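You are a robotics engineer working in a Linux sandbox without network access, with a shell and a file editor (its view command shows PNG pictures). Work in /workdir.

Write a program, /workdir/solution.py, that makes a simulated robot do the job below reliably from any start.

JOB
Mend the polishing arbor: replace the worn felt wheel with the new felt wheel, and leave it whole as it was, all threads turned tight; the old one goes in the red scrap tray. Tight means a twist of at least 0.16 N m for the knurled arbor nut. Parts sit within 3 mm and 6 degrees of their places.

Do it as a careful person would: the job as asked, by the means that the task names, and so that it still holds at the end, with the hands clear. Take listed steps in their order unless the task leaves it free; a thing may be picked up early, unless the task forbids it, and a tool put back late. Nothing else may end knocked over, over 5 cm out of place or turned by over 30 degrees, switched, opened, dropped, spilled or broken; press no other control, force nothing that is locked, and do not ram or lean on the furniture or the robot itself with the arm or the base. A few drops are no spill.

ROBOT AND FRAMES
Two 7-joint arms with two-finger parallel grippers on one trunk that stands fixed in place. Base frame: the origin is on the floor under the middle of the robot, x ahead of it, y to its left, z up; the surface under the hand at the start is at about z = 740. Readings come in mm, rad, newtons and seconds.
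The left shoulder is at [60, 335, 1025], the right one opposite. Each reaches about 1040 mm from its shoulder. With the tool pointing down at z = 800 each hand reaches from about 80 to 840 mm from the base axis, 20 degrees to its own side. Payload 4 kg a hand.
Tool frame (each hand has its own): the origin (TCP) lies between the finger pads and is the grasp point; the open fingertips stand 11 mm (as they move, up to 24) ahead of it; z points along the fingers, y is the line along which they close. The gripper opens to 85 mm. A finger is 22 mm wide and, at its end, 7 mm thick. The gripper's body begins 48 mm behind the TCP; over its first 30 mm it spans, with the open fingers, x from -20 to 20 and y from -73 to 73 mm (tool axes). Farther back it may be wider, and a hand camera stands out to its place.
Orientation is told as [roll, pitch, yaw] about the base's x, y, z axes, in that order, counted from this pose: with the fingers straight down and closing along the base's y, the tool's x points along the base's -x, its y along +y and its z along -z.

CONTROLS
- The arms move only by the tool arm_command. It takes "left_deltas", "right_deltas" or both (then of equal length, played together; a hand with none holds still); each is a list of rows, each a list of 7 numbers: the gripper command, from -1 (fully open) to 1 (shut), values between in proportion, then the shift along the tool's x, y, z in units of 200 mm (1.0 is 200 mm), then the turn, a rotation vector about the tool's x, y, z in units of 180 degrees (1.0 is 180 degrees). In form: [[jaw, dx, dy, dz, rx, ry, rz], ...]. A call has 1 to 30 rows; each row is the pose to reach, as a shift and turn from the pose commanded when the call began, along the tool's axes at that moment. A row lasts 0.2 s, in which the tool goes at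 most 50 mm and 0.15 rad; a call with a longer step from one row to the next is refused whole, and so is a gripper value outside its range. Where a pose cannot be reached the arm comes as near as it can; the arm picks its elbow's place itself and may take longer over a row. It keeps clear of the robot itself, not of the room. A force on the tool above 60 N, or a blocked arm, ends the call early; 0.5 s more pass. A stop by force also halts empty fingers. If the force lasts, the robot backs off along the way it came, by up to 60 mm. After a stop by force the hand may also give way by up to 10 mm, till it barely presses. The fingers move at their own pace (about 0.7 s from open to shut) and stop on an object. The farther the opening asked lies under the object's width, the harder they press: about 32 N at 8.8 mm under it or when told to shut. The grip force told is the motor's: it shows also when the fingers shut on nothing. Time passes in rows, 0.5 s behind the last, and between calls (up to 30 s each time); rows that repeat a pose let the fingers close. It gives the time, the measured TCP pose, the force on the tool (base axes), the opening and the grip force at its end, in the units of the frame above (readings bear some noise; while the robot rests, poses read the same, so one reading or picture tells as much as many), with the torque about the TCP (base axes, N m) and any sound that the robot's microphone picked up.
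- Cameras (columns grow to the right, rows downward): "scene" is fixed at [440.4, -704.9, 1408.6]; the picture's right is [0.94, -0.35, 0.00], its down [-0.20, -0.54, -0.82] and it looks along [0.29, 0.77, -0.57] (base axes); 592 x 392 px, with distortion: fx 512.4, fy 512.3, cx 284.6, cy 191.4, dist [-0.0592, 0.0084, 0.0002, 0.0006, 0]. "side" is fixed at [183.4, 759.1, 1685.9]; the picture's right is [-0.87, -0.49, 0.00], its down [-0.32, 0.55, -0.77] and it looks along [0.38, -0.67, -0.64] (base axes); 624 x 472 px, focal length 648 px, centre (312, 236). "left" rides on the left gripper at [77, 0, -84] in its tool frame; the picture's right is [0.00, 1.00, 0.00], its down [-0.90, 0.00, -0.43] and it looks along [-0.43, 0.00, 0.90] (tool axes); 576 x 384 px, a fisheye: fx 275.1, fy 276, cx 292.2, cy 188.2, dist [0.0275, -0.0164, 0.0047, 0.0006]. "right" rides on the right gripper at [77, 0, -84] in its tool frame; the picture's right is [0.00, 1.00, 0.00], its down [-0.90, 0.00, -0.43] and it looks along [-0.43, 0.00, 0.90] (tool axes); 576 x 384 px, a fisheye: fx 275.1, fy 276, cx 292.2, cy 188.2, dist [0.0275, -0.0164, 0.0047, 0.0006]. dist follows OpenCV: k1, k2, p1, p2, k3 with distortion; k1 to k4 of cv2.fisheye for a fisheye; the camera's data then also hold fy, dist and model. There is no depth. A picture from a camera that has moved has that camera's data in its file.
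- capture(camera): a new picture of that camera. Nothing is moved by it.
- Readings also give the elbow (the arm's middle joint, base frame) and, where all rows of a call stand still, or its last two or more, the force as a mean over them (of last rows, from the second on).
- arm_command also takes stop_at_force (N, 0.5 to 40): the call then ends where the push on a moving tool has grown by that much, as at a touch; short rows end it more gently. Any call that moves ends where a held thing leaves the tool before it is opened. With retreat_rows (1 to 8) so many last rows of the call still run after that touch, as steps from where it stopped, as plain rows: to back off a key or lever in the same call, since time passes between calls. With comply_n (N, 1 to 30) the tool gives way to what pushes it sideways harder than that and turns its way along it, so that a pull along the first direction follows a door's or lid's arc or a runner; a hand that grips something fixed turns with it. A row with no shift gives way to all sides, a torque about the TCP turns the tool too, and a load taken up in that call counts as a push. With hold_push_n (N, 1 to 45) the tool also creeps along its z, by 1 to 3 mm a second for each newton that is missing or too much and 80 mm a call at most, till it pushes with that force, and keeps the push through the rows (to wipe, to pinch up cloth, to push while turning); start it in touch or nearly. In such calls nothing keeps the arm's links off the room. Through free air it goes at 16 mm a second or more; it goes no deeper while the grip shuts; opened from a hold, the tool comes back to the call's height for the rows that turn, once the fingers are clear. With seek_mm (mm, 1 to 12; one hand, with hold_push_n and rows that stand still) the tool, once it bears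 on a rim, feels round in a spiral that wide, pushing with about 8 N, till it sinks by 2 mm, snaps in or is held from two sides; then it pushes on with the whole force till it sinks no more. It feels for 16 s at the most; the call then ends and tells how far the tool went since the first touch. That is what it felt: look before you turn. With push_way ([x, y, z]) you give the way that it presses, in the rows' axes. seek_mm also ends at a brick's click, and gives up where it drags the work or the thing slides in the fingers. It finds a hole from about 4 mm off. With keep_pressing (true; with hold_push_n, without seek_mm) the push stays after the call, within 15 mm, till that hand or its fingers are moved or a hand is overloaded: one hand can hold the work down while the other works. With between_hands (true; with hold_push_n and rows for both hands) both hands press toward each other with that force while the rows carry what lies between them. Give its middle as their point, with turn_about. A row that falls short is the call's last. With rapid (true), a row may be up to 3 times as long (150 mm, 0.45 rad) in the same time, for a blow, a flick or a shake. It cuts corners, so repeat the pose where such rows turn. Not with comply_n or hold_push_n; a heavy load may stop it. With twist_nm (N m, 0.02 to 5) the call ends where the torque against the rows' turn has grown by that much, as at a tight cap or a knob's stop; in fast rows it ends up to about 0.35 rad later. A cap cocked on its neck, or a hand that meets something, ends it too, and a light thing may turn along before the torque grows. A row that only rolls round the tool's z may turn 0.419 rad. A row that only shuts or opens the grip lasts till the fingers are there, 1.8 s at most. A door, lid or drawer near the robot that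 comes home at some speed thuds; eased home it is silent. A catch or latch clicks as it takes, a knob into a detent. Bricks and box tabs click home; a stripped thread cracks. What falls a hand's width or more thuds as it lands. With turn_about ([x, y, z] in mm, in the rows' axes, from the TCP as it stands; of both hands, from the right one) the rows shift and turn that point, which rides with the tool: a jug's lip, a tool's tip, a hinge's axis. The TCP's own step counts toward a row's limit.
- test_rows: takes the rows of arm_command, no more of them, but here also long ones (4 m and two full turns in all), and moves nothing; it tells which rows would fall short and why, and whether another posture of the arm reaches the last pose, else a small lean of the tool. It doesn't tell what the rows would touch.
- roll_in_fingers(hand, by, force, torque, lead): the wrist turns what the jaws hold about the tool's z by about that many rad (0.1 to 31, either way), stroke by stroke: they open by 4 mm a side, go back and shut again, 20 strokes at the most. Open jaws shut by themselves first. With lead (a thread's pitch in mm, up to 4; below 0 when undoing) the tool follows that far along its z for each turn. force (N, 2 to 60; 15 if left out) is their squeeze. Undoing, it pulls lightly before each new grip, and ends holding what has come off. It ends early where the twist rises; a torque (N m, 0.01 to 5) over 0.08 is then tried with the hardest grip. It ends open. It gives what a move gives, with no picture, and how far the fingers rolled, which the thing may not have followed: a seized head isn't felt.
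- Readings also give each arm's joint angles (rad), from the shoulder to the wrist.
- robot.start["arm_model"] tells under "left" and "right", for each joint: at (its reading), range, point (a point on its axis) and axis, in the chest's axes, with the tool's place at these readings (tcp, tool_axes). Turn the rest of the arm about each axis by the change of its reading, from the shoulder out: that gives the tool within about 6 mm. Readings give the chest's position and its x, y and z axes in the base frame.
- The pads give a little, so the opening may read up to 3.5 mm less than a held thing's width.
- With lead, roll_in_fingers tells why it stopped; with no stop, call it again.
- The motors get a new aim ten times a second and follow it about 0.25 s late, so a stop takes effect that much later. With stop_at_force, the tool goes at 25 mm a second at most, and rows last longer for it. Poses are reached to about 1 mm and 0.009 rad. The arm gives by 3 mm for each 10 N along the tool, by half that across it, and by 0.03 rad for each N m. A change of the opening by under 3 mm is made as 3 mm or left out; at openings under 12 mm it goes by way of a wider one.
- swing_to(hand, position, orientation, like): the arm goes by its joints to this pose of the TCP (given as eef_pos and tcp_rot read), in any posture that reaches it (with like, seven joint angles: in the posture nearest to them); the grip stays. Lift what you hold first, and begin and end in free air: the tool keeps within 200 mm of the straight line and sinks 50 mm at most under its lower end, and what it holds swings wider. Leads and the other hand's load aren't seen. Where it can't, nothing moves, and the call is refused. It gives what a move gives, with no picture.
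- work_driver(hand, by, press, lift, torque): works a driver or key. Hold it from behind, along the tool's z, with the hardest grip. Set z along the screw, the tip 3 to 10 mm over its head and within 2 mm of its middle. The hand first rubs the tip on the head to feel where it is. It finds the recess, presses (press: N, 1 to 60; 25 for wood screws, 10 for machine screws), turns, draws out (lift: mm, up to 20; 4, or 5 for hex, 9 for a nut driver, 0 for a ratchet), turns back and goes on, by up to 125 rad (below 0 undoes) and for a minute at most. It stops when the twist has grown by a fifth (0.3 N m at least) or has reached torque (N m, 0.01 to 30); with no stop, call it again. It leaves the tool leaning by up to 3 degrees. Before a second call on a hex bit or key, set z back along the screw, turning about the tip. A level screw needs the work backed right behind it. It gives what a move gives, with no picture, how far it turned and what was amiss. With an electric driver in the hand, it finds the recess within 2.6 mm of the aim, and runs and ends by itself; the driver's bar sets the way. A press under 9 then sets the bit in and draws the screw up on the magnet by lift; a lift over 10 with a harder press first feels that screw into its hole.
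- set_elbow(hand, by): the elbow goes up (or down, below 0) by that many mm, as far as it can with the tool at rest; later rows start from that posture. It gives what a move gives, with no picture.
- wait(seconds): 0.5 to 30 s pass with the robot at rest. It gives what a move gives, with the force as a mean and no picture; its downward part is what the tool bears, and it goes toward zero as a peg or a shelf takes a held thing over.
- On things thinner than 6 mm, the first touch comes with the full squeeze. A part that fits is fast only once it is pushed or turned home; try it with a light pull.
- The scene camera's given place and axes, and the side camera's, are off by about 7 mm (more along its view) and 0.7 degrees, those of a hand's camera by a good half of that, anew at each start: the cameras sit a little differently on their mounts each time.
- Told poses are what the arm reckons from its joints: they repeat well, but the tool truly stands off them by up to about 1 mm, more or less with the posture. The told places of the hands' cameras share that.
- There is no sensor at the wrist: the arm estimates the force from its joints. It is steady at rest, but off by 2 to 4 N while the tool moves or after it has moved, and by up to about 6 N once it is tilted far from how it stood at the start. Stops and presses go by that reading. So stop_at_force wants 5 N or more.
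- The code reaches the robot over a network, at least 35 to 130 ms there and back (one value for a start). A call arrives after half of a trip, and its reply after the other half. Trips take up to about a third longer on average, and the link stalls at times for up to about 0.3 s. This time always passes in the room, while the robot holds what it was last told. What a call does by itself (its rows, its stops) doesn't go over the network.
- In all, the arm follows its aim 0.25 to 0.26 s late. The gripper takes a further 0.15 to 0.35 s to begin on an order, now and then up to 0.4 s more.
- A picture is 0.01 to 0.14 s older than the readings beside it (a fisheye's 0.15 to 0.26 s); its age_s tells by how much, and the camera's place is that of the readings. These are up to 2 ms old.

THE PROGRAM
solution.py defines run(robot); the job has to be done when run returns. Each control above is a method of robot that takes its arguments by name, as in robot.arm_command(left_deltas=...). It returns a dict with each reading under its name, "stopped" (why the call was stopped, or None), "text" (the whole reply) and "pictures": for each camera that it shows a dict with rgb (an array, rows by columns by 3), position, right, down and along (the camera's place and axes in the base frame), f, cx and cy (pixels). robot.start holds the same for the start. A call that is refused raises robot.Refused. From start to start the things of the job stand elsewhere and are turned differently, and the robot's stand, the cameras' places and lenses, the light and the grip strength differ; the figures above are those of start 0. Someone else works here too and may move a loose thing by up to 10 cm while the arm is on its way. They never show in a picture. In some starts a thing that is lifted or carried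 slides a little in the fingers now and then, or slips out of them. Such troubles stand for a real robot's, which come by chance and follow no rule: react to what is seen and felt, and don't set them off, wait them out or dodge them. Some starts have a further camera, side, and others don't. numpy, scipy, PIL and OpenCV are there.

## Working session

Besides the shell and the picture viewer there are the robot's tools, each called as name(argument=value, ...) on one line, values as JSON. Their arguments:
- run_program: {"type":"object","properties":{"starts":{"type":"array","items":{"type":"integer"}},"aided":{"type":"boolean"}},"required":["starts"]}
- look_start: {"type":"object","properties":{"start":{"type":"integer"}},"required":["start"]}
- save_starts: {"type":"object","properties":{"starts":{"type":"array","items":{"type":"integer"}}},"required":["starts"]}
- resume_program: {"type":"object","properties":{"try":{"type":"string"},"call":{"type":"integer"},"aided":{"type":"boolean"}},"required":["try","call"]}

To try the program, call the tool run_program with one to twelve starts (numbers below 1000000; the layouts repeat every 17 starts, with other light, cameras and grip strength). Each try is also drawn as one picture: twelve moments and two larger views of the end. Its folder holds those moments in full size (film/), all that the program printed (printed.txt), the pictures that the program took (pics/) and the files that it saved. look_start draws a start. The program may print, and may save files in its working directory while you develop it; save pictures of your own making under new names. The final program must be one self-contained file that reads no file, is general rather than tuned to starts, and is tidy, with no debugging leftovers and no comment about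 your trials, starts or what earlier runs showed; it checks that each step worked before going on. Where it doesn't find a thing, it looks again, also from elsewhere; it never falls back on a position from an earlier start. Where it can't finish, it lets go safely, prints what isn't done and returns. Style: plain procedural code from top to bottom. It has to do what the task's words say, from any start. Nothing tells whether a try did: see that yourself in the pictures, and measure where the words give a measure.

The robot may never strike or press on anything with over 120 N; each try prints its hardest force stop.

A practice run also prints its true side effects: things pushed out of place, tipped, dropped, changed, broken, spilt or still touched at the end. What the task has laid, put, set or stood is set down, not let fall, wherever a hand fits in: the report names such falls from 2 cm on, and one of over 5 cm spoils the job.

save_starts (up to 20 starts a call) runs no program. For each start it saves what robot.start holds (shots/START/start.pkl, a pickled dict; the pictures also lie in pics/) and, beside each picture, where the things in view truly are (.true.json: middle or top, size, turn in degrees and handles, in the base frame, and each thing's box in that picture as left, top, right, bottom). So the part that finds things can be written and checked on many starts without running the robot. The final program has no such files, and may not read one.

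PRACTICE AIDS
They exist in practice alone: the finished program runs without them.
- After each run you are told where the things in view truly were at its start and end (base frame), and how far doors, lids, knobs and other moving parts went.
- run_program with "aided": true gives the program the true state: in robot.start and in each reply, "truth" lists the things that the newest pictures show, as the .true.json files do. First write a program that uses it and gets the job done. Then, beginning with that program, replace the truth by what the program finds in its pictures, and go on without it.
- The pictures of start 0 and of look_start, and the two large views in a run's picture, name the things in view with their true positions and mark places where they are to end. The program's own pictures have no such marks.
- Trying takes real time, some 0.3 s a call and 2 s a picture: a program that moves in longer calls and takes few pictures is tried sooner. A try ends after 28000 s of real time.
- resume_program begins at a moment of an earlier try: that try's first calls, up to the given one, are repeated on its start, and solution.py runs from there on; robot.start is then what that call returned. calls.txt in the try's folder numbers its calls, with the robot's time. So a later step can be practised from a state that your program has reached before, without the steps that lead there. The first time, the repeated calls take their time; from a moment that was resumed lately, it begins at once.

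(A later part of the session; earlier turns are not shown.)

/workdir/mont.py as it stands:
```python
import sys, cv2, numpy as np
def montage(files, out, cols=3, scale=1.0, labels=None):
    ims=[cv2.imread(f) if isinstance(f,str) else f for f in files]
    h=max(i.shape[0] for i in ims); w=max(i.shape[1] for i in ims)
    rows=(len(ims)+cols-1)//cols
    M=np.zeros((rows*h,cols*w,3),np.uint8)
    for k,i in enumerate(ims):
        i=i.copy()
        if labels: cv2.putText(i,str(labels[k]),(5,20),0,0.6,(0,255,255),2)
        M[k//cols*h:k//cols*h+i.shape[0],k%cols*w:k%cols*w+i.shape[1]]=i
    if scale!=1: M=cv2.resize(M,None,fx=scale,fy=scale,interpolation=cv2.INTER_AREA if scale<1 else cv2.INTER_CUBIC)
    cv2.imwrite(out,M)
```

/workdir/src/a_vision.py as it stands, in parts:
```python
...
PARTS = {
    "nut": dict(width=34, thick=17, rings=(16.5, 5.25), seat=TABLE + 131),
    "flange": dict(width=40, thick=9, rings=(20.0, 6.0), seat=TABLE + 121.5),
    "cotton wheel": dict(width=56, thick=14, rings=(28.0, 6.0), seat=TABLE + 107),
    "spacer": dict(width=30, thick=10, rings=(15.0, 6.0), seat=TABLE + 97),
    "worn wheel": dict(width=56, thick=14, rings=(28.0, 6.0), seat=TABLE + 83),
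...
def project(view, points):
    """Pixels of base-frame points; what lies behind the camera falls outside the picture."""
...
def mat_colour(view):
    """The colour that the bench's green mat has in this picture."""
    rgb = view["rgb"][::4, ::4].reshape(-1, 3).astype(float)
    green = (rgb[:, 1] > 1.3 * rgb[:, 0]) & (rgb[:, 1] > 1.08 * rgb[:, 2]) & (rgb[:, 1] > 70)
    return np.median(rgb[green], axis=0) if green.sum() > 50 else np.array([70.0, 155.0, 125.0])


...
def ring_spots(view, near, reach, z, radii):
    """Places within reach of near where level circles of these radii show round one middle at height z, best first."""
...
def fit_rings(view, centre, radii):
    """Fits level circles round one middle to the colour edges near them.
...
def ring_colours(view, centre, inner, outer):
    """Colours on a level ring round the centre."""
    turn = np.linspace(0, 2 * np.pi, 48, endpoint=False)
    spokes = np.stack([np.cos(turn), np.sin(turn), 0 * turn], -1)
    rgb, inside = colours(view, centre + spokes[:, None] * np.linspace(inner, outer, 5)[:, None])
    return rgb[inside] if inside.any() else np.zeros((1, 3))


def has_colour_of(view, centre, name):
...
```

```bash
cd /workdir; cat > tr.sh <<'EOF'
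#!/bin/bash
# tr.sh run from-pattern nlines [full]
f=/workdir/runs/$1/trace.txt
if [ -n "$4" ]; then grep -m1 -A100000 "$2" $f | sed 's/stopped in row \([0-9]*\) ([a-z]* hand): the force on the tool changed.*/TOUCH\1/' | cut -c1-${W:-190} | head -$3
else grep -m1 -A100000 "$2" $f | grep -v -E "^ *#[0-9]+ [0-9]+s arm_.*[0-9] +$" | sed 's/stopped in row \([0-9]*\) ([a-z]* hand): the force on the tool changed.*/TOUCH\1/' | cut -c1-${W:-190} | head -$3; fi
EOF
chmod +x tr.sh; ./tr.sh 010_start1 "^scrap" 130; ./tr.sh 010_start0 "^scrap" 50
```

```text
scrap(left)
  pick_up(worn wheel, left)
    find_part(left, worn wheel)
      #178 capture left arbor spacer [600.0, -100.0, 818.0] t0 | arbor spacer [487.0, -233.0, 745.0] t0
      spot_part(worn wheel, [502.0, 70.0, 925.4], 260, 754.00) -> [503.89, 73.43, 754.0]
    plan_grip(worn wheel, [503.89, 73.43, 740.0], left) -> (left,[0.0, 0.0, 0.0])
    calibrate(left, worn wheel, [503.89, 73.43, 754.0], 925.00)
      #182 capture left arbor spacer [600.0, -100.0, 818.0] t0 | arbor spacer [487.0, -233.0, 745.0] t0
      spot_part(worn wheel, [503.89, 73.43, 754.0], 30, 754.00) -> [504.31, 73.38, 754.0]
      #184 capture left arbor spacer [600.0, -100.0, 818.0] t0 | arbor spacer [487.0, -233.0, 745.0] t0
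      spot_part(worn wheel, [503.89, 73.43, 754.0], 30, 754.00) -> [504.62, 73.66, 754.0]
      #186 capture left arbor spacer [600.0, -100.0, 818.0] t0 | arbor spacer [487.0, -233.0, 745.0] t0
      spot_part(worn wheel, [503.89, 73.43, 754.0], 30, 754.00) -> [503.98, 73.52, 754.0]
      #188 capture left arbor spacer [600.0, -100.0, 818.0] t0 | arbor spacer [487.0, -233.0, 745.0] t0
      spot_part(worn wheel, [503.89, 73.43, 754.0], 30, 754.00) -> [500.55, 73.97, 754.0]
      #190 capture left arbor spacer [600.0, -100.0, 818.0] t0 | arbor spacer [487.0, -233.0, 745.0] t0
      spot_part(worn wheel, [503.89, 73.43, 754.0], 30, 754.00) -> [499.33, 72.4, 754.0]
      #192 capture left arbor spacer [600.0, -100.0, 818.0] t0 | arbor spacer [487.0, -233.0, 745.0] t0
      spot_part(worn wheel, [503.89, 73.43, 754.0], 30, 754.00) -> [498.63, 69.01, 754.0]
      #194 capture left arbor spacer [600.0, -100.0, 818.0] t0 | arbor spacer [487.0, -233.0, 745.0] t0
      spot_part(worn wheel, [503.89, 73.43, 754.0], 30, 754.00) -> [500.03, 67.46, 754.0]
      #196 capture left arbor spacer [600.0, -100.0, 818.0] t0 | arbor spacer [487.0, -233.0, 745.0] t0
      spot_part(worn wheel, [503.89, 73.43, 754.0], 30, 754.00) -> [499.59, 66.86, 754.0]
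      #198 capture left arbor spacer [600.0, -100.0, 818.0] t0 | arbor spacer [487.0, -233.0, 745.0] t0
      spot_part(worn wheel, [503.89, 73.43, 754.0], 30, 754.00) -> [498.71, 72.25, 754.0]
      #200 capture left arbor spacer [600.0, -100.0, 818.0] t0 | arbor spacer [487.0, -233.0, 745.0] t0
      spot_part(worn wheel, [503.89, 73.43, 754.0], 30, 754.00) -> [504.13, 73.73, 754.0]
    -> [502.22, 70.43, 754.0]
  pick_up(worn wheel, left)
    find_part(left, worn wheel)
      #202 capture left arbor spacer [600.0, -100.0, 818.0] t0 | arbor spacer [487.0, -233.0, 745.0] t0
      spot_part(worn wheel, [503.6, 72.7, 924.7], 260, 754.00) -> [502.08, 70.55, 754.0]
    plan_grip(worn wheel, [502.08, 70.55, 740.0], left) -> (left,[0.0, 0.0, 0.0])
    #204 capture left arbor flange [600.0, -100.0, 794.0] t0 | arbor spacer [600.0, -100.0, 818.0] t0 | arbor spacer [487.0, -233.0, 745.0] t0 | arbor flange [486.0, -26.0, 744.0] t0
    spot_part(worn wheel, [502.08, 70.55, 740.0], 10, 754.00) -> [502.27, 70.64, 754.0]
    grip(left, worn wheel, [502.27, 70.64, 740.0], [0.0, 0.0, 0.0])
      #206 548s arm_ l [502.6, 70.6, 760.8] [0.0, -0.002, -0.004] F[-0.3, 0.4, 0.0] Tz-0.02 o74.3 g0.0 {'stop_at_force': '8'}  
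    -> True
    measure_load(left)
      #208 capture left arbor flange [600.0, -100.0, 794.0] t0 | arbor spacer [600.0, -100.0, 818.0] t0 | arbor spacer [487.0, -233.0, 745.0] t0 | arbor flange [486.0, -26.0, 744.0] t0 | wor
      spot_part(worn wheel, [502.27, 70.64, 754.0], 8, 754.00) -> None
    -> (None,None)
  -> left
  put_in_tray(left)
    #212 capture left arbor spacer [600.0, -100.0, 818.0] t0 | arbor spacer [487.0, -233.0, 745.0] t0 | worn felt wheel [634.0, 144.0, 940.0] t0 | sealed polishing wax box [980.0, 408.0, 915
    find_tray() -> None
  park(left, worn wheel, left)
    plan_parking(left, worn wheel, left) -> [694.0, 310.0, 740.0]
    #215 capture left arbor flange [600.0, -100.0, 794.0] t0 | arbor spacer [600.0, -100.0, 818.0] t0 | arbor spacer [487.0, -233.0, 745.0] t0 | arbor flange [486.0, -26.0, 744.0] t0 | worn 
    plan_parking(left, worn wheel, left) -> [694.0, 310.0, 740.0]
    lower(left, [694.33, 309.86, 761.1], [0.0, -0.0, -0.0])
      #217 565s arm_ l [694.6, 310.1, 761.2] [0.0, -0.002, -0.004] F[-0.4, -0.6, -0.1] Tz-0.01 o56.0 g35.1 {'stop_at_force': '6'} STOP TOUCH9
    -> 0.10
    let_go(left, worn wheel)
  find_scrap_tray(left)
    #222 capture left arbor flange [600.0, -100.0, 794.0] t0 | arbor spacer [600.0, -100.0, 818.0] t0 | arbor spacer [487.0, -233.0, 745.0] t0 | arbor flange [486.0, -26.0, 744.0] t0 | worn 
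    find_tray() -> None
    #225 capture left arbor spacer [600.0, -100.0, 818.0] t0 | arbor spacer [487.0, -233.0, 745.0] t0
    find_tray() -> ([640.0, 148.0, 744.0],-1.57)
  pick_up(worn wheel, left)
    find_part(left, worn wheel)
      #228 capture left arbor flange [600.0, -100.0, 794.0] t0 | arbor spacer [600.0, -100.0, 818.0] t0 | arbor spacer [487.0, -233.0, 745.0] t0 | arbor flange [486.0, -26.0, 744.0] t0 | sea
      spot_part(worn wheel, [693.3, 310.7, 925.6], 260, 754.00) -> [693.93, 309.74, 754.0]
    plan_grip(worn wheel, [693.93, 309.74, 740.0], left) -> (left,[0.0, 0.0, 0.0])
    #230 capture left arbor spacer [600.0, -100.0, 818.0] t0 | arbor spacer [487.0, -233.0, 745.0] t0 | sealed polishing wax box [980.0, 414.0, 845.0] t0 | sealed polishing wax box [980.0, 4
    spot_part(worn wheel, [693.93, 309.74, 740.0], 10, 754.00) -> [693.27, 310.58, 754.0]
    grip(left, worn wheel, [693.27, 310.58, 740.0], [0.0, 0.0, 0.0])
      #233 588s arm_ l [692.9, 310.6, 762.1] [0.0, -0.003, -0.002] F[0.4, -0.8, 1.1] Tz0.11 o74.9 g0.0 {'stop_at_force': '8'}  
    -> True
    measure_load(left)
      #235 capture left arbor spacer [600.0, -100.0, 818.0] t0 | arbor spacer [487.0, -233.0, 745.0] t0 | sealed polishing wax box [980.0, 420.0, 775.0] t0 | sealed polishing wax box [980.0,
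      spot_part(worn wheel, [693.27, 310.58, 754.0], 8, 754.00) -> None
    -> (None,None)
  -> left
  put_in_tray(left)
    #239 capture left arbor spacer [600.0, -100.0, 818.0] t0 | arbor spacer [487.0, -233.0, 745.0] t0 | worn felt wheel [641.0, 148.0, 940.0] t0 | sealed polishing wax box [980.0, 414.0, 845
    find_tray() -> ([640.0, 150.0, 744.0],-1.57)
    #242 capture left arbor spacer [600.0, -100.0, 818.0] t0 | arbor spacer [487.0, -233.0, 745.0] t0 | worn felt wheel [640.0, 151.0, 910.0] t0 | sealed polishing wax box [980.0, 408.0, 915
    find_tray() -> ([640.0, 148.0, 744.0],-1.57)
    lower(left, [640.08, 147.79, 766.3], [0.0, 0.0, 1.57])
      #244 606s arm_ l [639.9, 148.0, 765.8] [0.0, 0.005, 1.576] F[0.1, 0.2, 0.9] Tz0.12 o55.6 g34.2 {'stop_at_force': '6'} STOP TOUCH14
    -> -0.50
    let_go(left, worn wheel)
  in_tray(left)
    #250 capture left arbor spacer [600.0, -100.0, 818.0] t0 | arbor spacer [487.0, -233.0, 745.0] t0 | worn felt wheel [640.0, 149.0, 751.0] t0 | sealed polishing wax box [980.0, 408.0, 915
    find_tray() -> ([639.0, 150.0, 744.0],1.57)
    spot_part(worn wheel, [639.0, 150.0, 744.0], 50, 758.00) -> [640.35, 148.63, 758.0]
  -> True
fit(new wheel)
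  pick_up(new wheel, right)
    find_part(right, new wheel)
      #254 capture right arbor spacer [600.0, -100.0, 818.0] t0 | arbor spacer [487.0, -233.0, 745.0] t0
      spot_part(new wheel, [459.0, -138.3, 925.5], 260, 754.00) -> [459.04, -137.24, 754.0]
    plan_grip(new wheel, [459.04, -137.24, 740.0], right) -> (right,[0.0, 0.0, -0.0])
    #256 capture right arbor spacer [600.0, -100.0, 818.0] t0 | arbor spacer [487.0, -233.0, 745.0] t0
    spot_part(new wheel, [459.04, -137.24, 740.0], 10, 754.00) -> [458.68, -137.71, 754.0]
    grip(right, new wheel, [458.68, -137.71, 740.0], [0.0, 0.0, -0.0])
      #258 629s arm_ r [458.4, -137.5, 761.1] [0.003, 0.0, -0.002] F[2.1, -1.3, 1.5] Tz0.07 o74.0 g0.0 {'stop_at_force': '8'}  
    -> True
    measure_load(right)
      #260 capture right arbor spacer [600.0, -100.0, 818.0] t0 | arbor spacer [487.0, -233.0, 745.0] t0
      spot_part(new wheel, [458.68, -137.71, 754.0], 8, 754.00) -> None
    -> (None,None)
  -> right
  put_on(new wheel)
    over_spindle(new wheel)
      measure_load(right)
        #266 capture right arbor spacer [600.0, -100.0, 818.0] t0 | new felt wheel [600.0, -100.0, 900.0] t0 | arbor spacer [487.0, -233.0, 745.0] t0
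        spot_part(new wheel, [599.88, -100.51, 906.9], 8, 906.90) -> [600.43, -100.48, 906.9]
      -> ([0.55, 0.03, 0.0],26.37)
    -> False
  park(right, new wheel, right)
    plan_parking(right, new wheel, right) -> [646.0, -298.0, 740.0]
    #269 capture right arbor spacer [600.0, -100.0, 818.0] t0 | new felt wheel [645.0, -299.0, 911.0] t0 | arbor spacer [487.0, -233.0, 745.0] t0
    plan_parking(right, new wheel, right) -> [646.0, -298.0, 740.0]
    lower(right, [645.82, -297.79, 761.3], [0.0, 0.0, -0.0])
      #271 647s arm_ r [645.6, -296.9, 761.4] [0.01, -0.001, 0.002] F[-1.0, -1.9, 2.0] Tz0.09 o54.7 g27.8 {'stop_at_force': '6'} STOP TOUCH9
    -> 0.10
    let_go(right, new wheel)
  pick_up(new wheel, right)
    find_part(right, new wheel)
      #276 capture right arbor spacer [600.0, -100.0, 818.0] t0 | new felt wheel [646.0, -297.0, 747.0] t0 | arbor spacer [487.0, -233.0, 745.0] t0
      spot_part(new wheel, [645.9, -298.3, 924.4], 260, 754.00) -> [645.93, -296.65, 754.0]
    plan_grip(new wheel, [645.93, -296.65, 740.0], right) -> (right,[0.0, 0.0, -0.0])
    #278 capture right arbor flange [600.0, -100.0, 794.0] t0 | arbor spacer [600.0, -100.0, 818.0] t0 | arbor spacer [487.0, -233.0, 745.0] t0 | arbor flange [486.0, -26.0, 744.0] t0
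    spot_part(new wheel, [645.93, -296.65, 740.0], 10, 754.00) -> [645.95, -297.04, 754.0]
    grip(right, new wheel, [645.95, -297.04, 740.0], [0.0, 0.0, -0.0])
      #280 658s arm_ r [645.9, -297.1, 761.7] [0.004, 0.0, 0.002] F[2.0, -1.8, 0.2] Tz0.01 o74.9 g0.1 {'stop_at_force': '8'}  
    -> True
    measure_load(right)
scrap(left)
  pick_up(worn wheel, left)
    find_part(left, worn wheel)
      #161 capture left arbor flange [700.0, -100.0, 794.0] t0 | arbor spacer [700.0, -100.0, 818.0] t0 | arbor spacer [599.0, 54.0, 745.0] t0 | arbor flange [583.0, -170.0, 744.0] t0
      spot_part(worn wheel, [502.3, -105.5, 924.8], 260, 754.00) -> [502.23, -100.89, 754.0]
    plan_grip(worn wheel, [502.23, -100.89, 740.0], left) -> (left,[0.0, 0.0, 0.0])
    calibrate(left, worn wheel, [502.23, -100.89, 754.0], 925.00)
      #165 capture left arbor spacer [700.0, -100.0, 818.0] t0 | arbor spacer [599.0, 54.0, 745.0] t0
      spot_part(worn wheel, [502.23, -100.89, 754.0], 30, 754.00) -> [502.34, -101.57, 754.0]
      #167 capture left arbor spacer [700.0, -100.0, 818.0] t0 | arbor spacer [599.0, 54.0, 745.0] t0
      spot_part(worn wheel, [502.23, -100.89, 754.0], 30, 754.00) -> [502.73, -99.87, 754.0]
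      #169 capture left arbor flange [700.0, -100.0, 794.0] t0 | arbor spacer [700.0, -100.0, 818.0] t0 | arbor spacer [599.0, 54.0, 745.0] t0 | arbor flange [583.0, -170.0, 744.0] t0
      spot_part(worn wheel, [502.23, -100.89, 754.0], 30, 754.00) -> [502.01, -100.88, 754.0]
      #171 capture left arbor spacer [700.0, -100.0, 818.0] t0 | arbor spacer [599.0, 54.0, 745.0] t0
      spot_part(worn wheel, [502.23, -100.89, 754.0], 30, 754.00) -> [497.56, -105.2, 754.0]
      #173 capture left arbor spacer [700.0, -100.0, 818.0] t0 | arbor spacer [599.0, 54.0, 745.0] t0
      spot_part(worn wheel, [502.23, -100.89, 754.0], 30, 754.00) -> [497.0, -108.08, 754.0]
      #175 capture left arbor spacer [700.0, -100.0, 818.0] t0 | arbor spacer [599.0, 54.0, 745.0] t0
      spot_part(worn wheel, [502.23, -100.89, 754.0], 30, 754.00) -> [500.96, -112.34, 754.0]
      #177 capture left arbor spacer [700.0, -100.0, 818.0] t0 | arbor spacer [599.0, 54.0, 745.0] t0
      spot_part(worn wheel, [502.23, -100.89, 754.0], 30, 754.00) -> [503.54, -113.36, 754.0]
      #179 capture left arbor spacer [700.0, -100.0, 818.0] t0 | arbor spacer [599.0, 54.0, 745.0] t0
      spot_part(worn wheel, [502.23, -100.89, 754.0], 30, 754.00) -> [505.34, -113.28, 754.0]
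      #181 capture left arbor spacer [700.0, -100.0, 818.0] t0 | arbor spacer [599.0, 54.0, 745.0] t0
      spot_part(worn wheel, [502.23, -100.89, 754.0], 30, 754.00) -> [498.43, -109.35, 754.0]
      #183 capture left arbor flange [700.0, -100.0, 794.0] t0 | arbor spacer [700.0, -100.0, 818.0] t0 | arbor spacer [599.0, 54.0, 745.0] t0 | arbor flange [583.0, -170.0, 744.0] t0
      spot_part(worn wheel, [502.23, -100.89, 754.0], 30, 754.00) -> [502.34, -100.65, 754.0]
    -> [503.08, -106.76, 754.0]
  pick_up(worn wheel, left)
    find_part(left, worn wheel)
      #185 capture left arbor flange [700.0, -100.0, 794.0] t0 | arbor spacer [700.0, -100.0, 818.0] t0 | arbor spacer [599.0, 54.0, 745.0] t0 | arbor flange [583.0, -170.0, 744.0] t0
      spot_part(worn wheel, [502.4, -101.3, 924.6], 260, 754.00) -> [503.21, -106.74, 754.0]
    plan_grip(worn wheel, [503.21, -106.74, 740.0], left) -> (left,[0.0, 0.0, 0.0])
    #187 capture left arbor spacer [700.0, -100.0, 818.0] t0 | arbor spacer [599.0, 54.0, 745.0] t0
    spot_part(worn wheel, [503.21, -106.74, 740.0], 10, 754.00) -> [504.39, -106.44, 754.0]
    grip(left, worn wheel, [504.39, -106.44, 740.0], [0.0, 0.0, 0.0])
      #190 533s arm_ l [504.3, -105.9, 761.3] [0.0, 0.001, 0.0] F[1.2, 0.1, 0.0] Tz0.12 o74.2 g0.0 {'stop_at_force': '8'}  
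    -> True
    measure_load(left)
      #192 capture left arbor spacer [700.0, -100.0, 818.0] t0 | arbor spacer [599.0, 54.0, 745.0] t0
      spot_part(worn wheel, [504.39, -106.44, 754.0], 8, 754.00) -> None
    -> (None,None)
  -> left
  put_in_tray(left)
    #196 capture left arbor spacer [700.0, -100.0, 818.0] t0 | arbor spacer [599.0, 54.0, 745.0] t0 | worn felt wheel [720.0, 142.0, 941.0] t0 | sealed polishing wax box [1080.0, 408.0, 915.
    find_tray() -> None
  park(left, worn wheel, left)
    plan_parking(left, worn wheel, left) -> [614.0, 262.0, 740.0]
    #199 capture left arbor flange [700.0, -100.0, 794.0] t0 | arbor spacer [700.0, -100.0, 818.0] t0 | arbor spacer [599.0, 54.0, 745.0] t0 | arbor flange [583.0, -170.0, 744.0] t0 | worn f
    plan_parking(left, worn wheel, left) -> [614.0, 262.0, 740.0]
```

```bash
cd /workdir; cat > an.py <<'EOF'
import pickle, glob, sys, time, os
os.chdir('/workdir')
for f in ('a_vision','b_motion','c_map','d_job'): exec(open(f'/workdir/src/{f}.py').read())
from mont import montage
np.set_printoptions(precision=2,suppress=True,linewidth=200)
def load(run):
    S=pickle.load(open(f'/workdir/runs/{run}/state.pkl','rb'))
    return {v['call']:v for v in S['views']}, S['calls']
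def bgr(v): return np.ascontiguousarray(v['rgb'][...,::-1])
def crop(v,centre,radii=(),half=110,scale=3,draw=True):
    p=project(v,np.array(centre,float)); im=cv2.resize(bgr(v),None,fx=scale,fy=scale,interpolation=cv2.INTER_CUBIC)
    if draw:
        for r in radii:
            t=np.linspace(0,6.283,40)
            for q in project(v,np.array(centre)+r*np.stack([np.cos(t),np.sin(t),0*t],-1)):
                cv2.circle(im,(int((q[0]+.5)*scale),int((q[1]+.5)*scale)),1,(255,0,255),-1)
    im=cv2.copyMakeBorder(im,half*scale,half*scale,half*scale,half*scale,0)
    x,y=int(np.clip(p[0],0,575)*scale),int(np.clip(p[1],0,383)*scale)
    return im[y:y+2*half*scale,x:x+2*half*scale]
def true_of(v,name):
    key={'nut':'nut','flange':'flange','cotton wheel':'cotton','spacer':'spacer','worn wheel':'worn','new wheel':'new felt'}[name]
    return [np.array(t['centre']) for t in v['truth'] or [] if key in t['name']]
EOF
cat > t6.py <<'EOF'
from an import *
V,_=load('010_start1')
ims=[]
for c,n in ((208,'worn wheel'),(235,'worn wheel'),(260,'new wheel'),(266,'new wheel'),(256,'new wheel'),(204,'worn wheel')):
    v=V[c]; t=true_of(v,n)[0]+[0,0,7]
    print(c,t,v['tcp'],ring_spots(v,t,8,t[2],PARTS[n]['rings']))
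    cen,r,sh=fit_rings(v,t,PARTS[n]['rings']); print('   ',cen,r,sh,has_colour_of(v,cen,n),np.median(ring_colours(v,cen,8,26),axis=0),mat_colour(v))
    ims.append(crop(v,t,(28,6),half=80))
montage(ims,'v/a.png',3)
V0,_=load('010_start0')
montage([bgr(V[212]),bgr(V[222]),bgr(V[239]),bgr(V0[196])],'v/b.png',2)
EOF
python t6.py
```

```text
208 [502.  71. 754.] [502.6  70.5 761.1] [array([501.5,  71. , 754. ])]
    [501.99  71.18 754.  ] [28.72  6.15] [0.33 1.  ] True [80.38 77.68 71.23] [ 64. 129. 108.]
235 [694. 310. 754.] [693.  310.5 762.3] [array([693., 311., 754.])]
    [694.02 311.11 754.  ] [26.33  6.18] [0.85 0.99] True [40.51 38.7  33.13] [ 58. 116.  98.]
260 [ 459. -137.  754.] [ 458.5 -137.5  761.3] [array([ 458.5, -137.5,  754. ])]
    [ 459.19 -137.69  754.  ] [26.47  6.11] [0.68 1.  ] True [228.03 236.39 232.38] [ 79. 160. 135.]
266 [ 600. -100.  907.] [ 599.7 -100.3  914.2] [array([ 600. , -100.5,  907. ])]
    [ 600.35 -100.48  907.  ] [26.34  6.08] [0.89 0.85] True [206.37 216.09 213.06] [ 87. 174. 151.]
256 [ 459. -137.  754.] [ 458.6 -137.2  806.4] [array([ 458.5, -137.5,  754. ])]
    [ 458.74 -137.71  754.  ] [27.67  6.01] [0.78 0.99] True [248.37 253.93 253.89] [ 83. 167. 144.]
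204 [502.  70. 754.] [501.8  71.1 807. ] [array([501.5,  70.5, 754. ])]
    [502.25  70.64 754.  ] [26.57  6.06] [0.56 1.  ] True [125.47 119.8  108.89] [ 63. 128. 107.]
```

View /workdir/v/a.png

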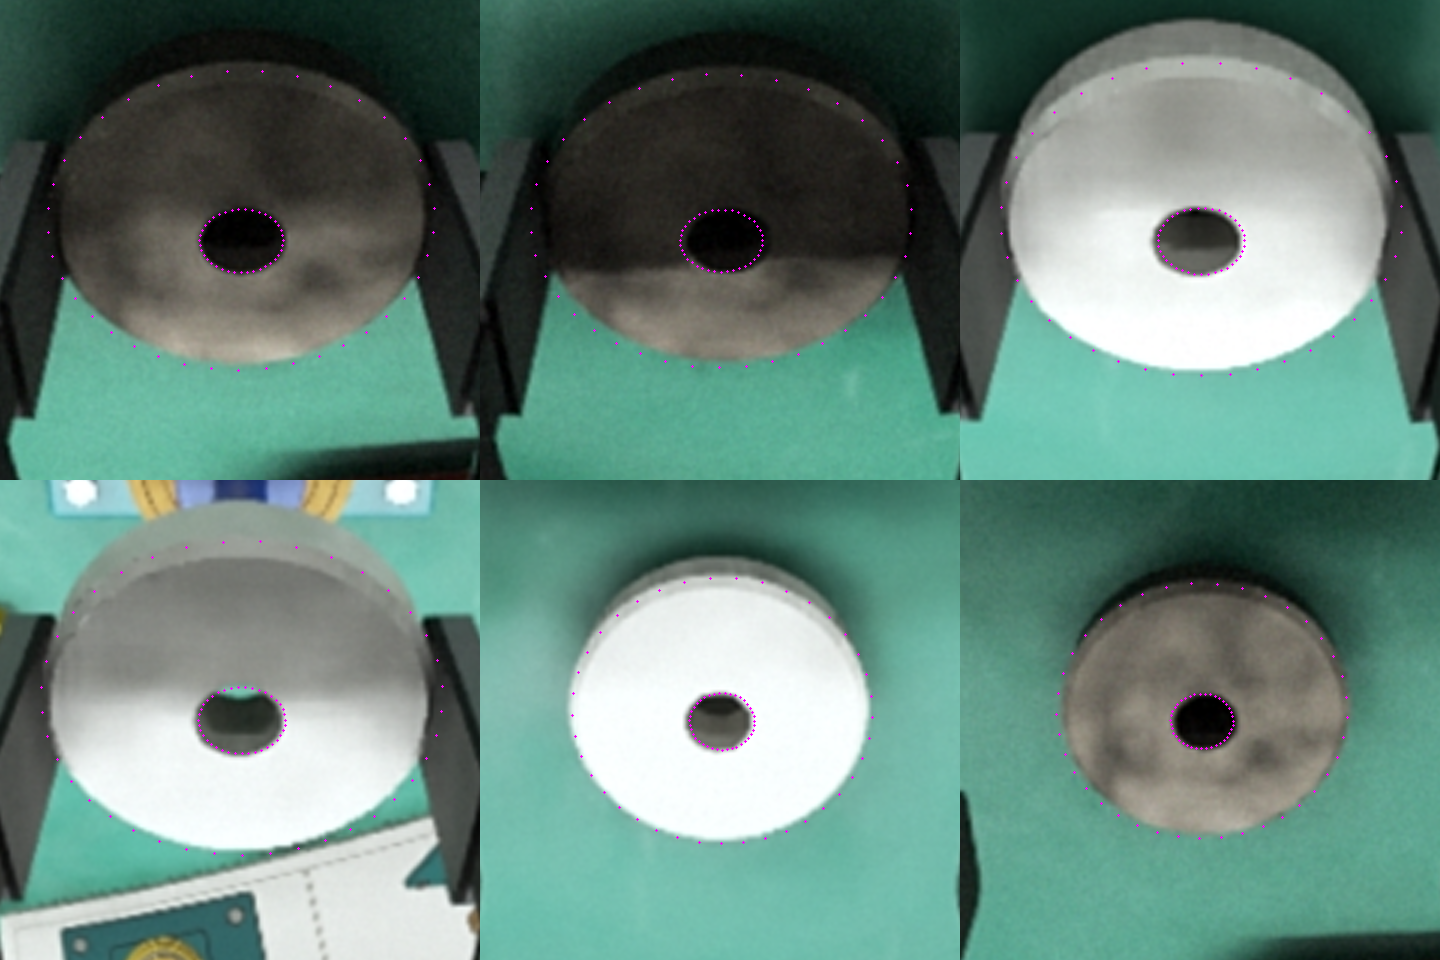

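View /workdir/v/b.png

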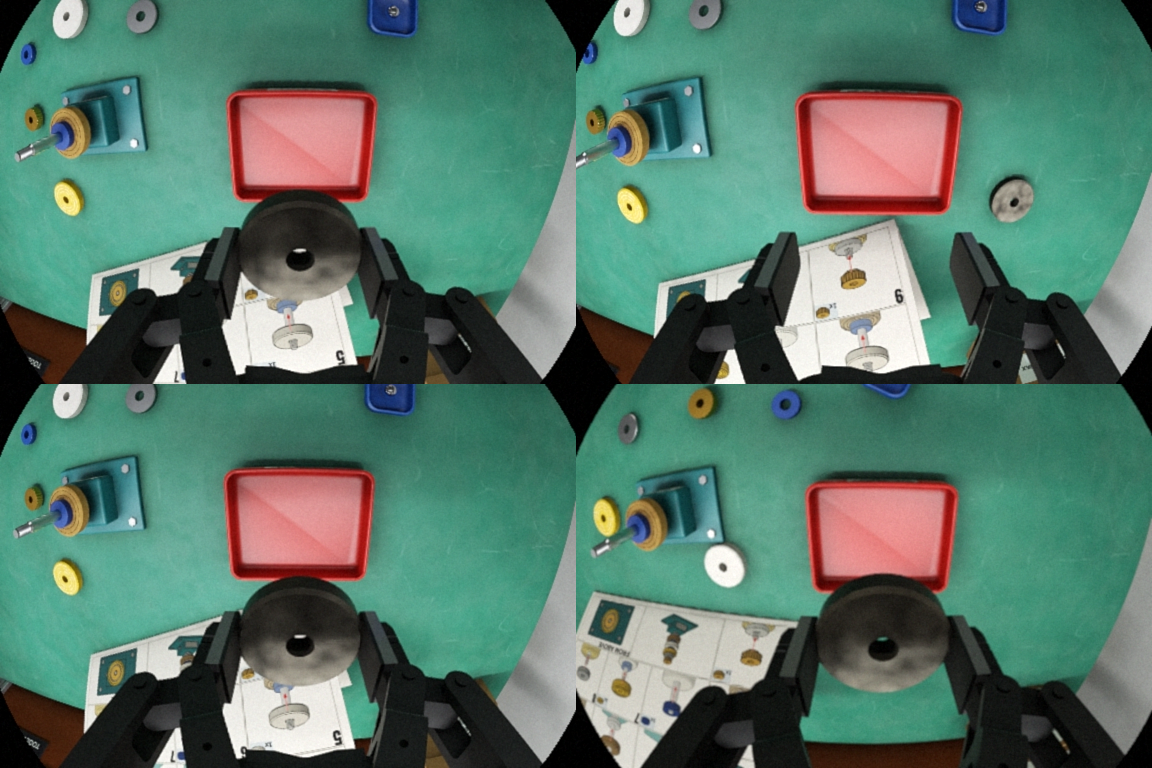

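```bash
cd /workdir; cat > t7.py <<'EOF'
from an import *
rings={'nut':(16.5,5.25),'flange':(19,6),'cotton wheel':(26.4,6.1),'spacer':(14.5,6),'worn wheel':(26.4,6.1),'new wheel':(26.4,6.1)}
ims=[]
for n in rings:
    rows=[]; pics=[]
    for run in ('010_start1','010_start0','010_start2','010_start3'):
        V,_=load(run)
        for c,v in V.items():
            if c<34 or (v['hand']=='left'): continue
            for t in true_of(v,n):
                if t[2]>760 and np.linalg.norm(t-v['tcp'])>30: continue
                t=t+[0,0,PARTS[n]['thick']/2]
                if t[2]<765: t[2]=740+PARTS[n]['thick']
                d=np.linalg.norm(t-v['position']); p=project(v,t)
                if d>330 or not (40<p[0]<540 and 30<p[1]<260): continue
                cen,r,sh=fit_rings(v,t,rings[n]); cb,rb,sb=fit_rings(v,t,rings[n][1:])
                rows.append([d,*r,*sh,*(cen-cb)[:2],*(cb-t)[:2]]); pics.append((d,v,cb))
    rows=np.array(rows); print(n,len(rows)); print(rows[np.argsort(rows[:,0])][::max(1,len(rows)//7)])
    pics.sort(key=lambda x:x[0])
    for d,v,cb in [pics[0],pics[min(3,len(pics)-1)],pics[len(pics)//3],pics[2*len(pics)//3],pics[-1]]:
        h=int(PARTS[n]['width']/d*275*0.7); im=crop(v,cb,rings[n],half=h,scale=4,draw=False); ims.append(cv2.resize(im,(240,240),interpolation=cv2.INTER_CUBIC))
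montage(ims,'v/a.png',5)
EOF
python t7.py
```

```text
nut 72
[[106.32  16.68   5.26   0.99   1.     0.01  -0.01   0.34   0.22]
 [118.41  16.66   5.19   0.96   1.     0.03  -0.03   0.71  -0.23]
 [257.12  16.72   4.91   1.     1.     0.03  -0.05   0.39   0.72]
 [258.23  16.75   4.87   1.     1.    -0.02   0.02   0.56   0.56]
 [267.97  16.43   5.22   0.99   1.     0.04   0.     1.46   0.04]
 [279.68  16.74   4.86   1.     1.    -0.01   0.05   0.5    0.26]
 [289.89  16.72   4.73   1.     1.    -0.     0.04   0.52   0.31]
 [326.74  16.61   5.21   1.     1.     0.04  -0.07   0.61   0.54]]
flange 22
[[118.22  19.11   6.01   0.86   1.     0.     0.01   0.17   0.63]
 [124.39  19.05   6.06   0.92   1.     0.02   0.02   0.08  -0.86]
 [298.43  19.65   5.61   0.96   1.     0.08  -0.02   0.56   0.7 ]
 [303.39  19.79   5.86   0.82   1.     0.08   0.12  -1.17  -0.43]
 [304.41  19.92   5.87   0.93   1.     0.04   0.15  -1.07  -0.38]
 [307.3   19.46   5.48   1.     1.    -0.03   0.12   0.53   0.83]
 [308.19  19.37   6.08   0.85   1.     0.07   0.25   1.46  -0.23]
 [308.75  19.32   6.05   0.89   1.     0.06   0.24   1.49  -0.32]]
cotton wheel 40
[[112.36  26.23   6.1    0.81   0.97   0.06  -0.01  -0.55   0.48]
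 [298.79  27.79   5.82   1.     1.    -0.2    0.72  -0.35  -0.39]
 [302.71  27.88   5.72   0.85   1.    -0.36  -0.3    0.75   0.39]
 [302.94  27.9    5.59   0.99   1.     0.12  -0.56  -1.11   0.34]
 [303.47  27.96   5.77   0.96   1.    -0.33  -0.23   0.63   0.27]
 [304.2   27.91   5.65   0.97   0.99  -0.56  -0.31   0.73   0.15]
 [320.05  27.71   0.06   0.58   0.88   1.64   5.28  -2.85  -5.21]
 [320.44  24.41   5.91   0.46   0.5   -1.68   1.4   -1.44  -3.89]]
spacer 22
[[118.54  14.35   6.1    0.88   1.     0.07  -0.01  -0.74  -0.02]
 [123.1   14.38   6.19   0.85   1.     0.04   0.     1.     0.02]
 [282.44  14.83   5.98   1.     1.     0.05   0.11  -0.04  -0.02]
 [282.56  14.8    5.96   1.     1.     0.03   0.08  -0.07  -0.26]
 [283.3   14.77   5.97   1.     1.     0.05   0.06   0.14   0.12]
 [291.39  14.83   5.96   1.     1.     0.06   0.1   -0.04   0.2 ]
 [298.93  14.79   5.83   1.     1.     0.07  -0.08   0.53  -0.16]
 [308.1   14.81   5.69   1.     1.     0.     0.12   0.47   0.7 ]]
worn wheel 8
[[111.05  26.35   6.08   0.78   0.93   0.09   0.01   0.    -0.12]
 [115.03  26.27   6.02   0.82   0.93   0.08  -0.     0.04  -0.43]
 [115.18  26.38   6.15   0.82   0.94   0.04   0.01   0.37  -0.61]
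 [117.37  26.32   6.19   0.83   0.96   0.04   0.01   0.56  -0.33]
 [304.82  27.73   5.92   0.43   1.     0.04  -0.25  -0.11   0.61]
 [312.33  27.36   5.86   0.57   1.     0.2    0.09  -1.2   -0.3 ]
 [312.42  26.87   5.71   0.56   1.     0.11   0.04   1.1   -0.58]
 [316.76  26.22   6.02   0.6    1.     0.1    0.06   1.45  -0.02]]
new wheel 79
[[114.87  26.22   6.11   0.89   0.86   0.08   0.01   0.36  -0.65]
 [115.55  26.38   6.13   0.81   1.     0.06  -0.02   0.35  -0.36]
 [116.2   26.29   6.1    0.85   1.     0.07  -0.01   0.1   -0.06]
 [262.41  28.08   5.67   1.     1.    -0.13   0.04   0.25   0.05]
 [270.83  27.92   5.67   1.     1.    -0.33   0.05  -0.42  -0.35]
 [294.93  28.09   5.49   0.99   0.99  -0.43  -0.23   0.31  -0.14]
 [297.67  27.93   5.89   1.     1.     0.47   0.33   0.72  -0.24]
 [319.28  28.26   3.43   0.49   0.35  -4.57  -0.12   4.78   2.  ]]
```

View /workdir/v/a.png

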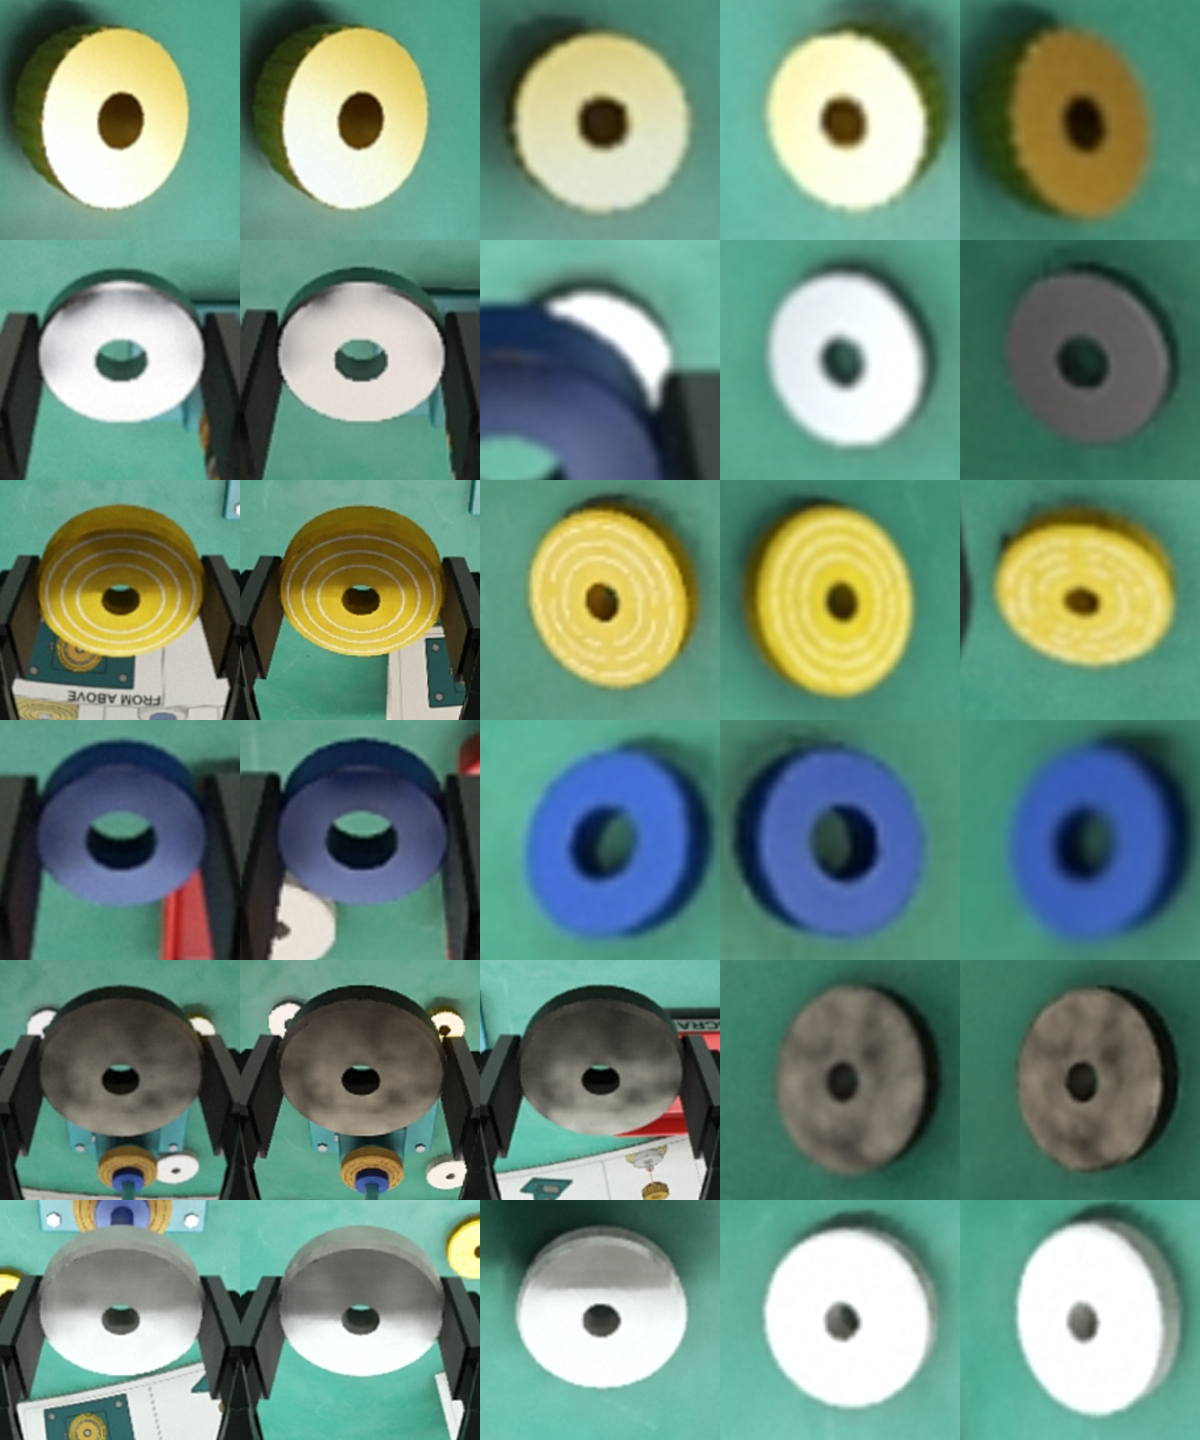

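```bash
cd /workdir; cat > t8.py <<'EOF'
from an import *
for n in ('worn wheel','new wheel','flange','nut','spacer','cotton wheel'):
    rows=[]
    for run in sorted(os.listdir('runs')):
        if not os.path.exists(f'runs/{run}/state.pkl'): continue
        V,_=load(run)
        for c,v in V.items():
            for t in true_of(v,n):
                if t[2]>760 or np.linalg.norm(t-v['tcp'])<30: continue
                t=t+[0,0,PARTS[n]['thick']/2]
                d=np.linalg.norm(t-v['position']); p=project(v,t)
                if d>520 or not (40<p[0]<540 and 30<p[1]<220): continue
                rim=PARTS[n]['width']/2
                g=ring_spots(v,t,14,t[2],(rim-1,6))
                if not g: continue
                cen,r,sh=fit_rings(v,g[0],(rim-1,6))
                if sh[1]<0.7: continue
                f=ring_colours(v,cen,8,rim-3); m=np.median(f,axis=0); mat=mat_colour(v)
                rows.append([d,*m,m[1]/mat[1],np.percentile(f[:,1],80)/mat[1],m[0]/m[2],m[0]/m[1],np.ptp(m)/m.max(),r[0],r[1],sh[0],sh[1]])
    rows=np.array(rows); print(n,len(rows)); print(np.percentile(rows,[0,3,50,97,100],axis=0))
EOF
python t8.py
```

```text
worn wheel 115
[[147.96  94.25  90.26  80.63   0.74   0.8    1.08   1.     0.08  26.14   4.96   0.42   0.86]
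 [148.69 101.77  99.19  90.26   0.76   0.85   1.09   1.01   0.08  26.33   5.46   0.44   1.  ]
 [267.54 126.38 121.67 110.7    0.9    0.99   1.14   1.03   0.12  26.93   5.91   0.81   1.  ]
 [425.95 174.24 172.03 160.58   0.98   1.03   1.17   1.04   0.14  27.96   6.2    0.97   1.  ]
 [497.79 188.49 185.09 172.87   0.98   1.1    1.24   1.07   0.19  28.32   6.28   1.     1.  ]]
new wheel 137
[[152.38 191.22 195.35 190.06   1.31   1.36   0.97   0.98   0.    26.95   4.81   0.46   0.81]
 [152.92 209.09 209.33 205.79   1.37   1.37   0.97   0.98   0.    27.63   5.05   0.6    0.89]
 [297.71 236.76 236.81 233.69   1.63   1.64   1.     1.     0.02  28.01   5.71   0.99   1.  ]
 [458.36 254.88 255.   254.99   1.8    1.82   1.08   1.03   0.07  28.47   6.11   1.     1.  ]
 [519.66 255.   255.   255.     1.82   1.84   1.08   1.04   0.07  29.16   6.12   1.     1.  ]]
flange 65
[[148.57  82.06  85.41  84.79   0.66   0.7    0.91   0.94   0.    18.45   5.03   0.65   0.99]
 [256.66  90.72  91.25  89.58   0.68   0.71   0.92   0.95   0.    19.12   5.12   0.74   1.  ]
 [308.71 220.34 227.58 228.17   1.5    1.56   0.97   0.98   0.03  19.49   5.67   0.97   1.  ]
 [503.63 254.9  255.   255.     1.91   1.93   1.04   1.02   0.08  20.21   6.07   1.     1.  ]
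 [513.48 254.92 255.   255.     1.92   1.97   1.04   1.02   0.09  20.27   6.11   1.     1.  ]]
nut 130
[[106.72 116.91  86.79  27.84   0.64   0.68   1.     0.98   0.    16.47   3.98   0.64   1.  ]
 [108.24 120.76  90.91  30.33   0.68   0.7    1.03   0.98   0.03  16.5    4.16   0.96   1.  ]
 [296.53 243.82 239.4  201.01   1.47   1.49   1.23   1.01   0.19  16.77   4.83   1.     1.  ]
 [448.94 254.99 254.98 244.     1.95   1.97   4.1    1.35   0.76  17.51   5.29   1.     1.  ]
 [499.79 255.   255.   253.87   1.97   1.99   4.23   1.36   0.76  17.63   5.3    1.     1.  ]]
spacer 63
[[282.1   45.34  81.42 155.53   0.55   0.56   0.27   0.53   0.32  14.23   5.26   0.97   0.99]
 [282.41  48.44  82.44 158.09   0.57   0.58   0.27   0.54   0.33  14.28   5.29   0.97   1.  ]
 [328.29  65.93 104.11 189.77   0.7    0.72   0.35   0.63   0.65  14.77   5.73   1.     1.  ]
 [468.6  144.71 164.67 219.85   1.11   1.14   0.67   0.87   0.73  15.02   6.1    1.     1.  ]
 [505.56 151.65 171.89 221.62   1.18   1.19   0.68   0.88   0.73  15.31   6.16   1.     1.  ]]
cotton wheel 47
[[294.6  195.28 173.29  51.52   1.37   1.37   1.39   1.     0.28  27.32   4.89   0.68   0.94]
 [294.68 213.27 195.15  65.64   1.38   1.38   1.4    1.     0.28  27.45   5.03   0.69   0.98]
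 [303.36 237.65 218.34 111.1    1.48   1.49   2.01   1.08   0.5   27.9    5.72   0.94   1.  ]
 [494.59 254.59 254.56 182.3    1.59   1.65   3.28   1.11   0.7   28.12   6.1    1.     1.  ]
 [507.05 254.74 254.75 183.31   1.62   1.67   3.79   1.13   0.74  28.49   6.12   1.     1.  ]]
```

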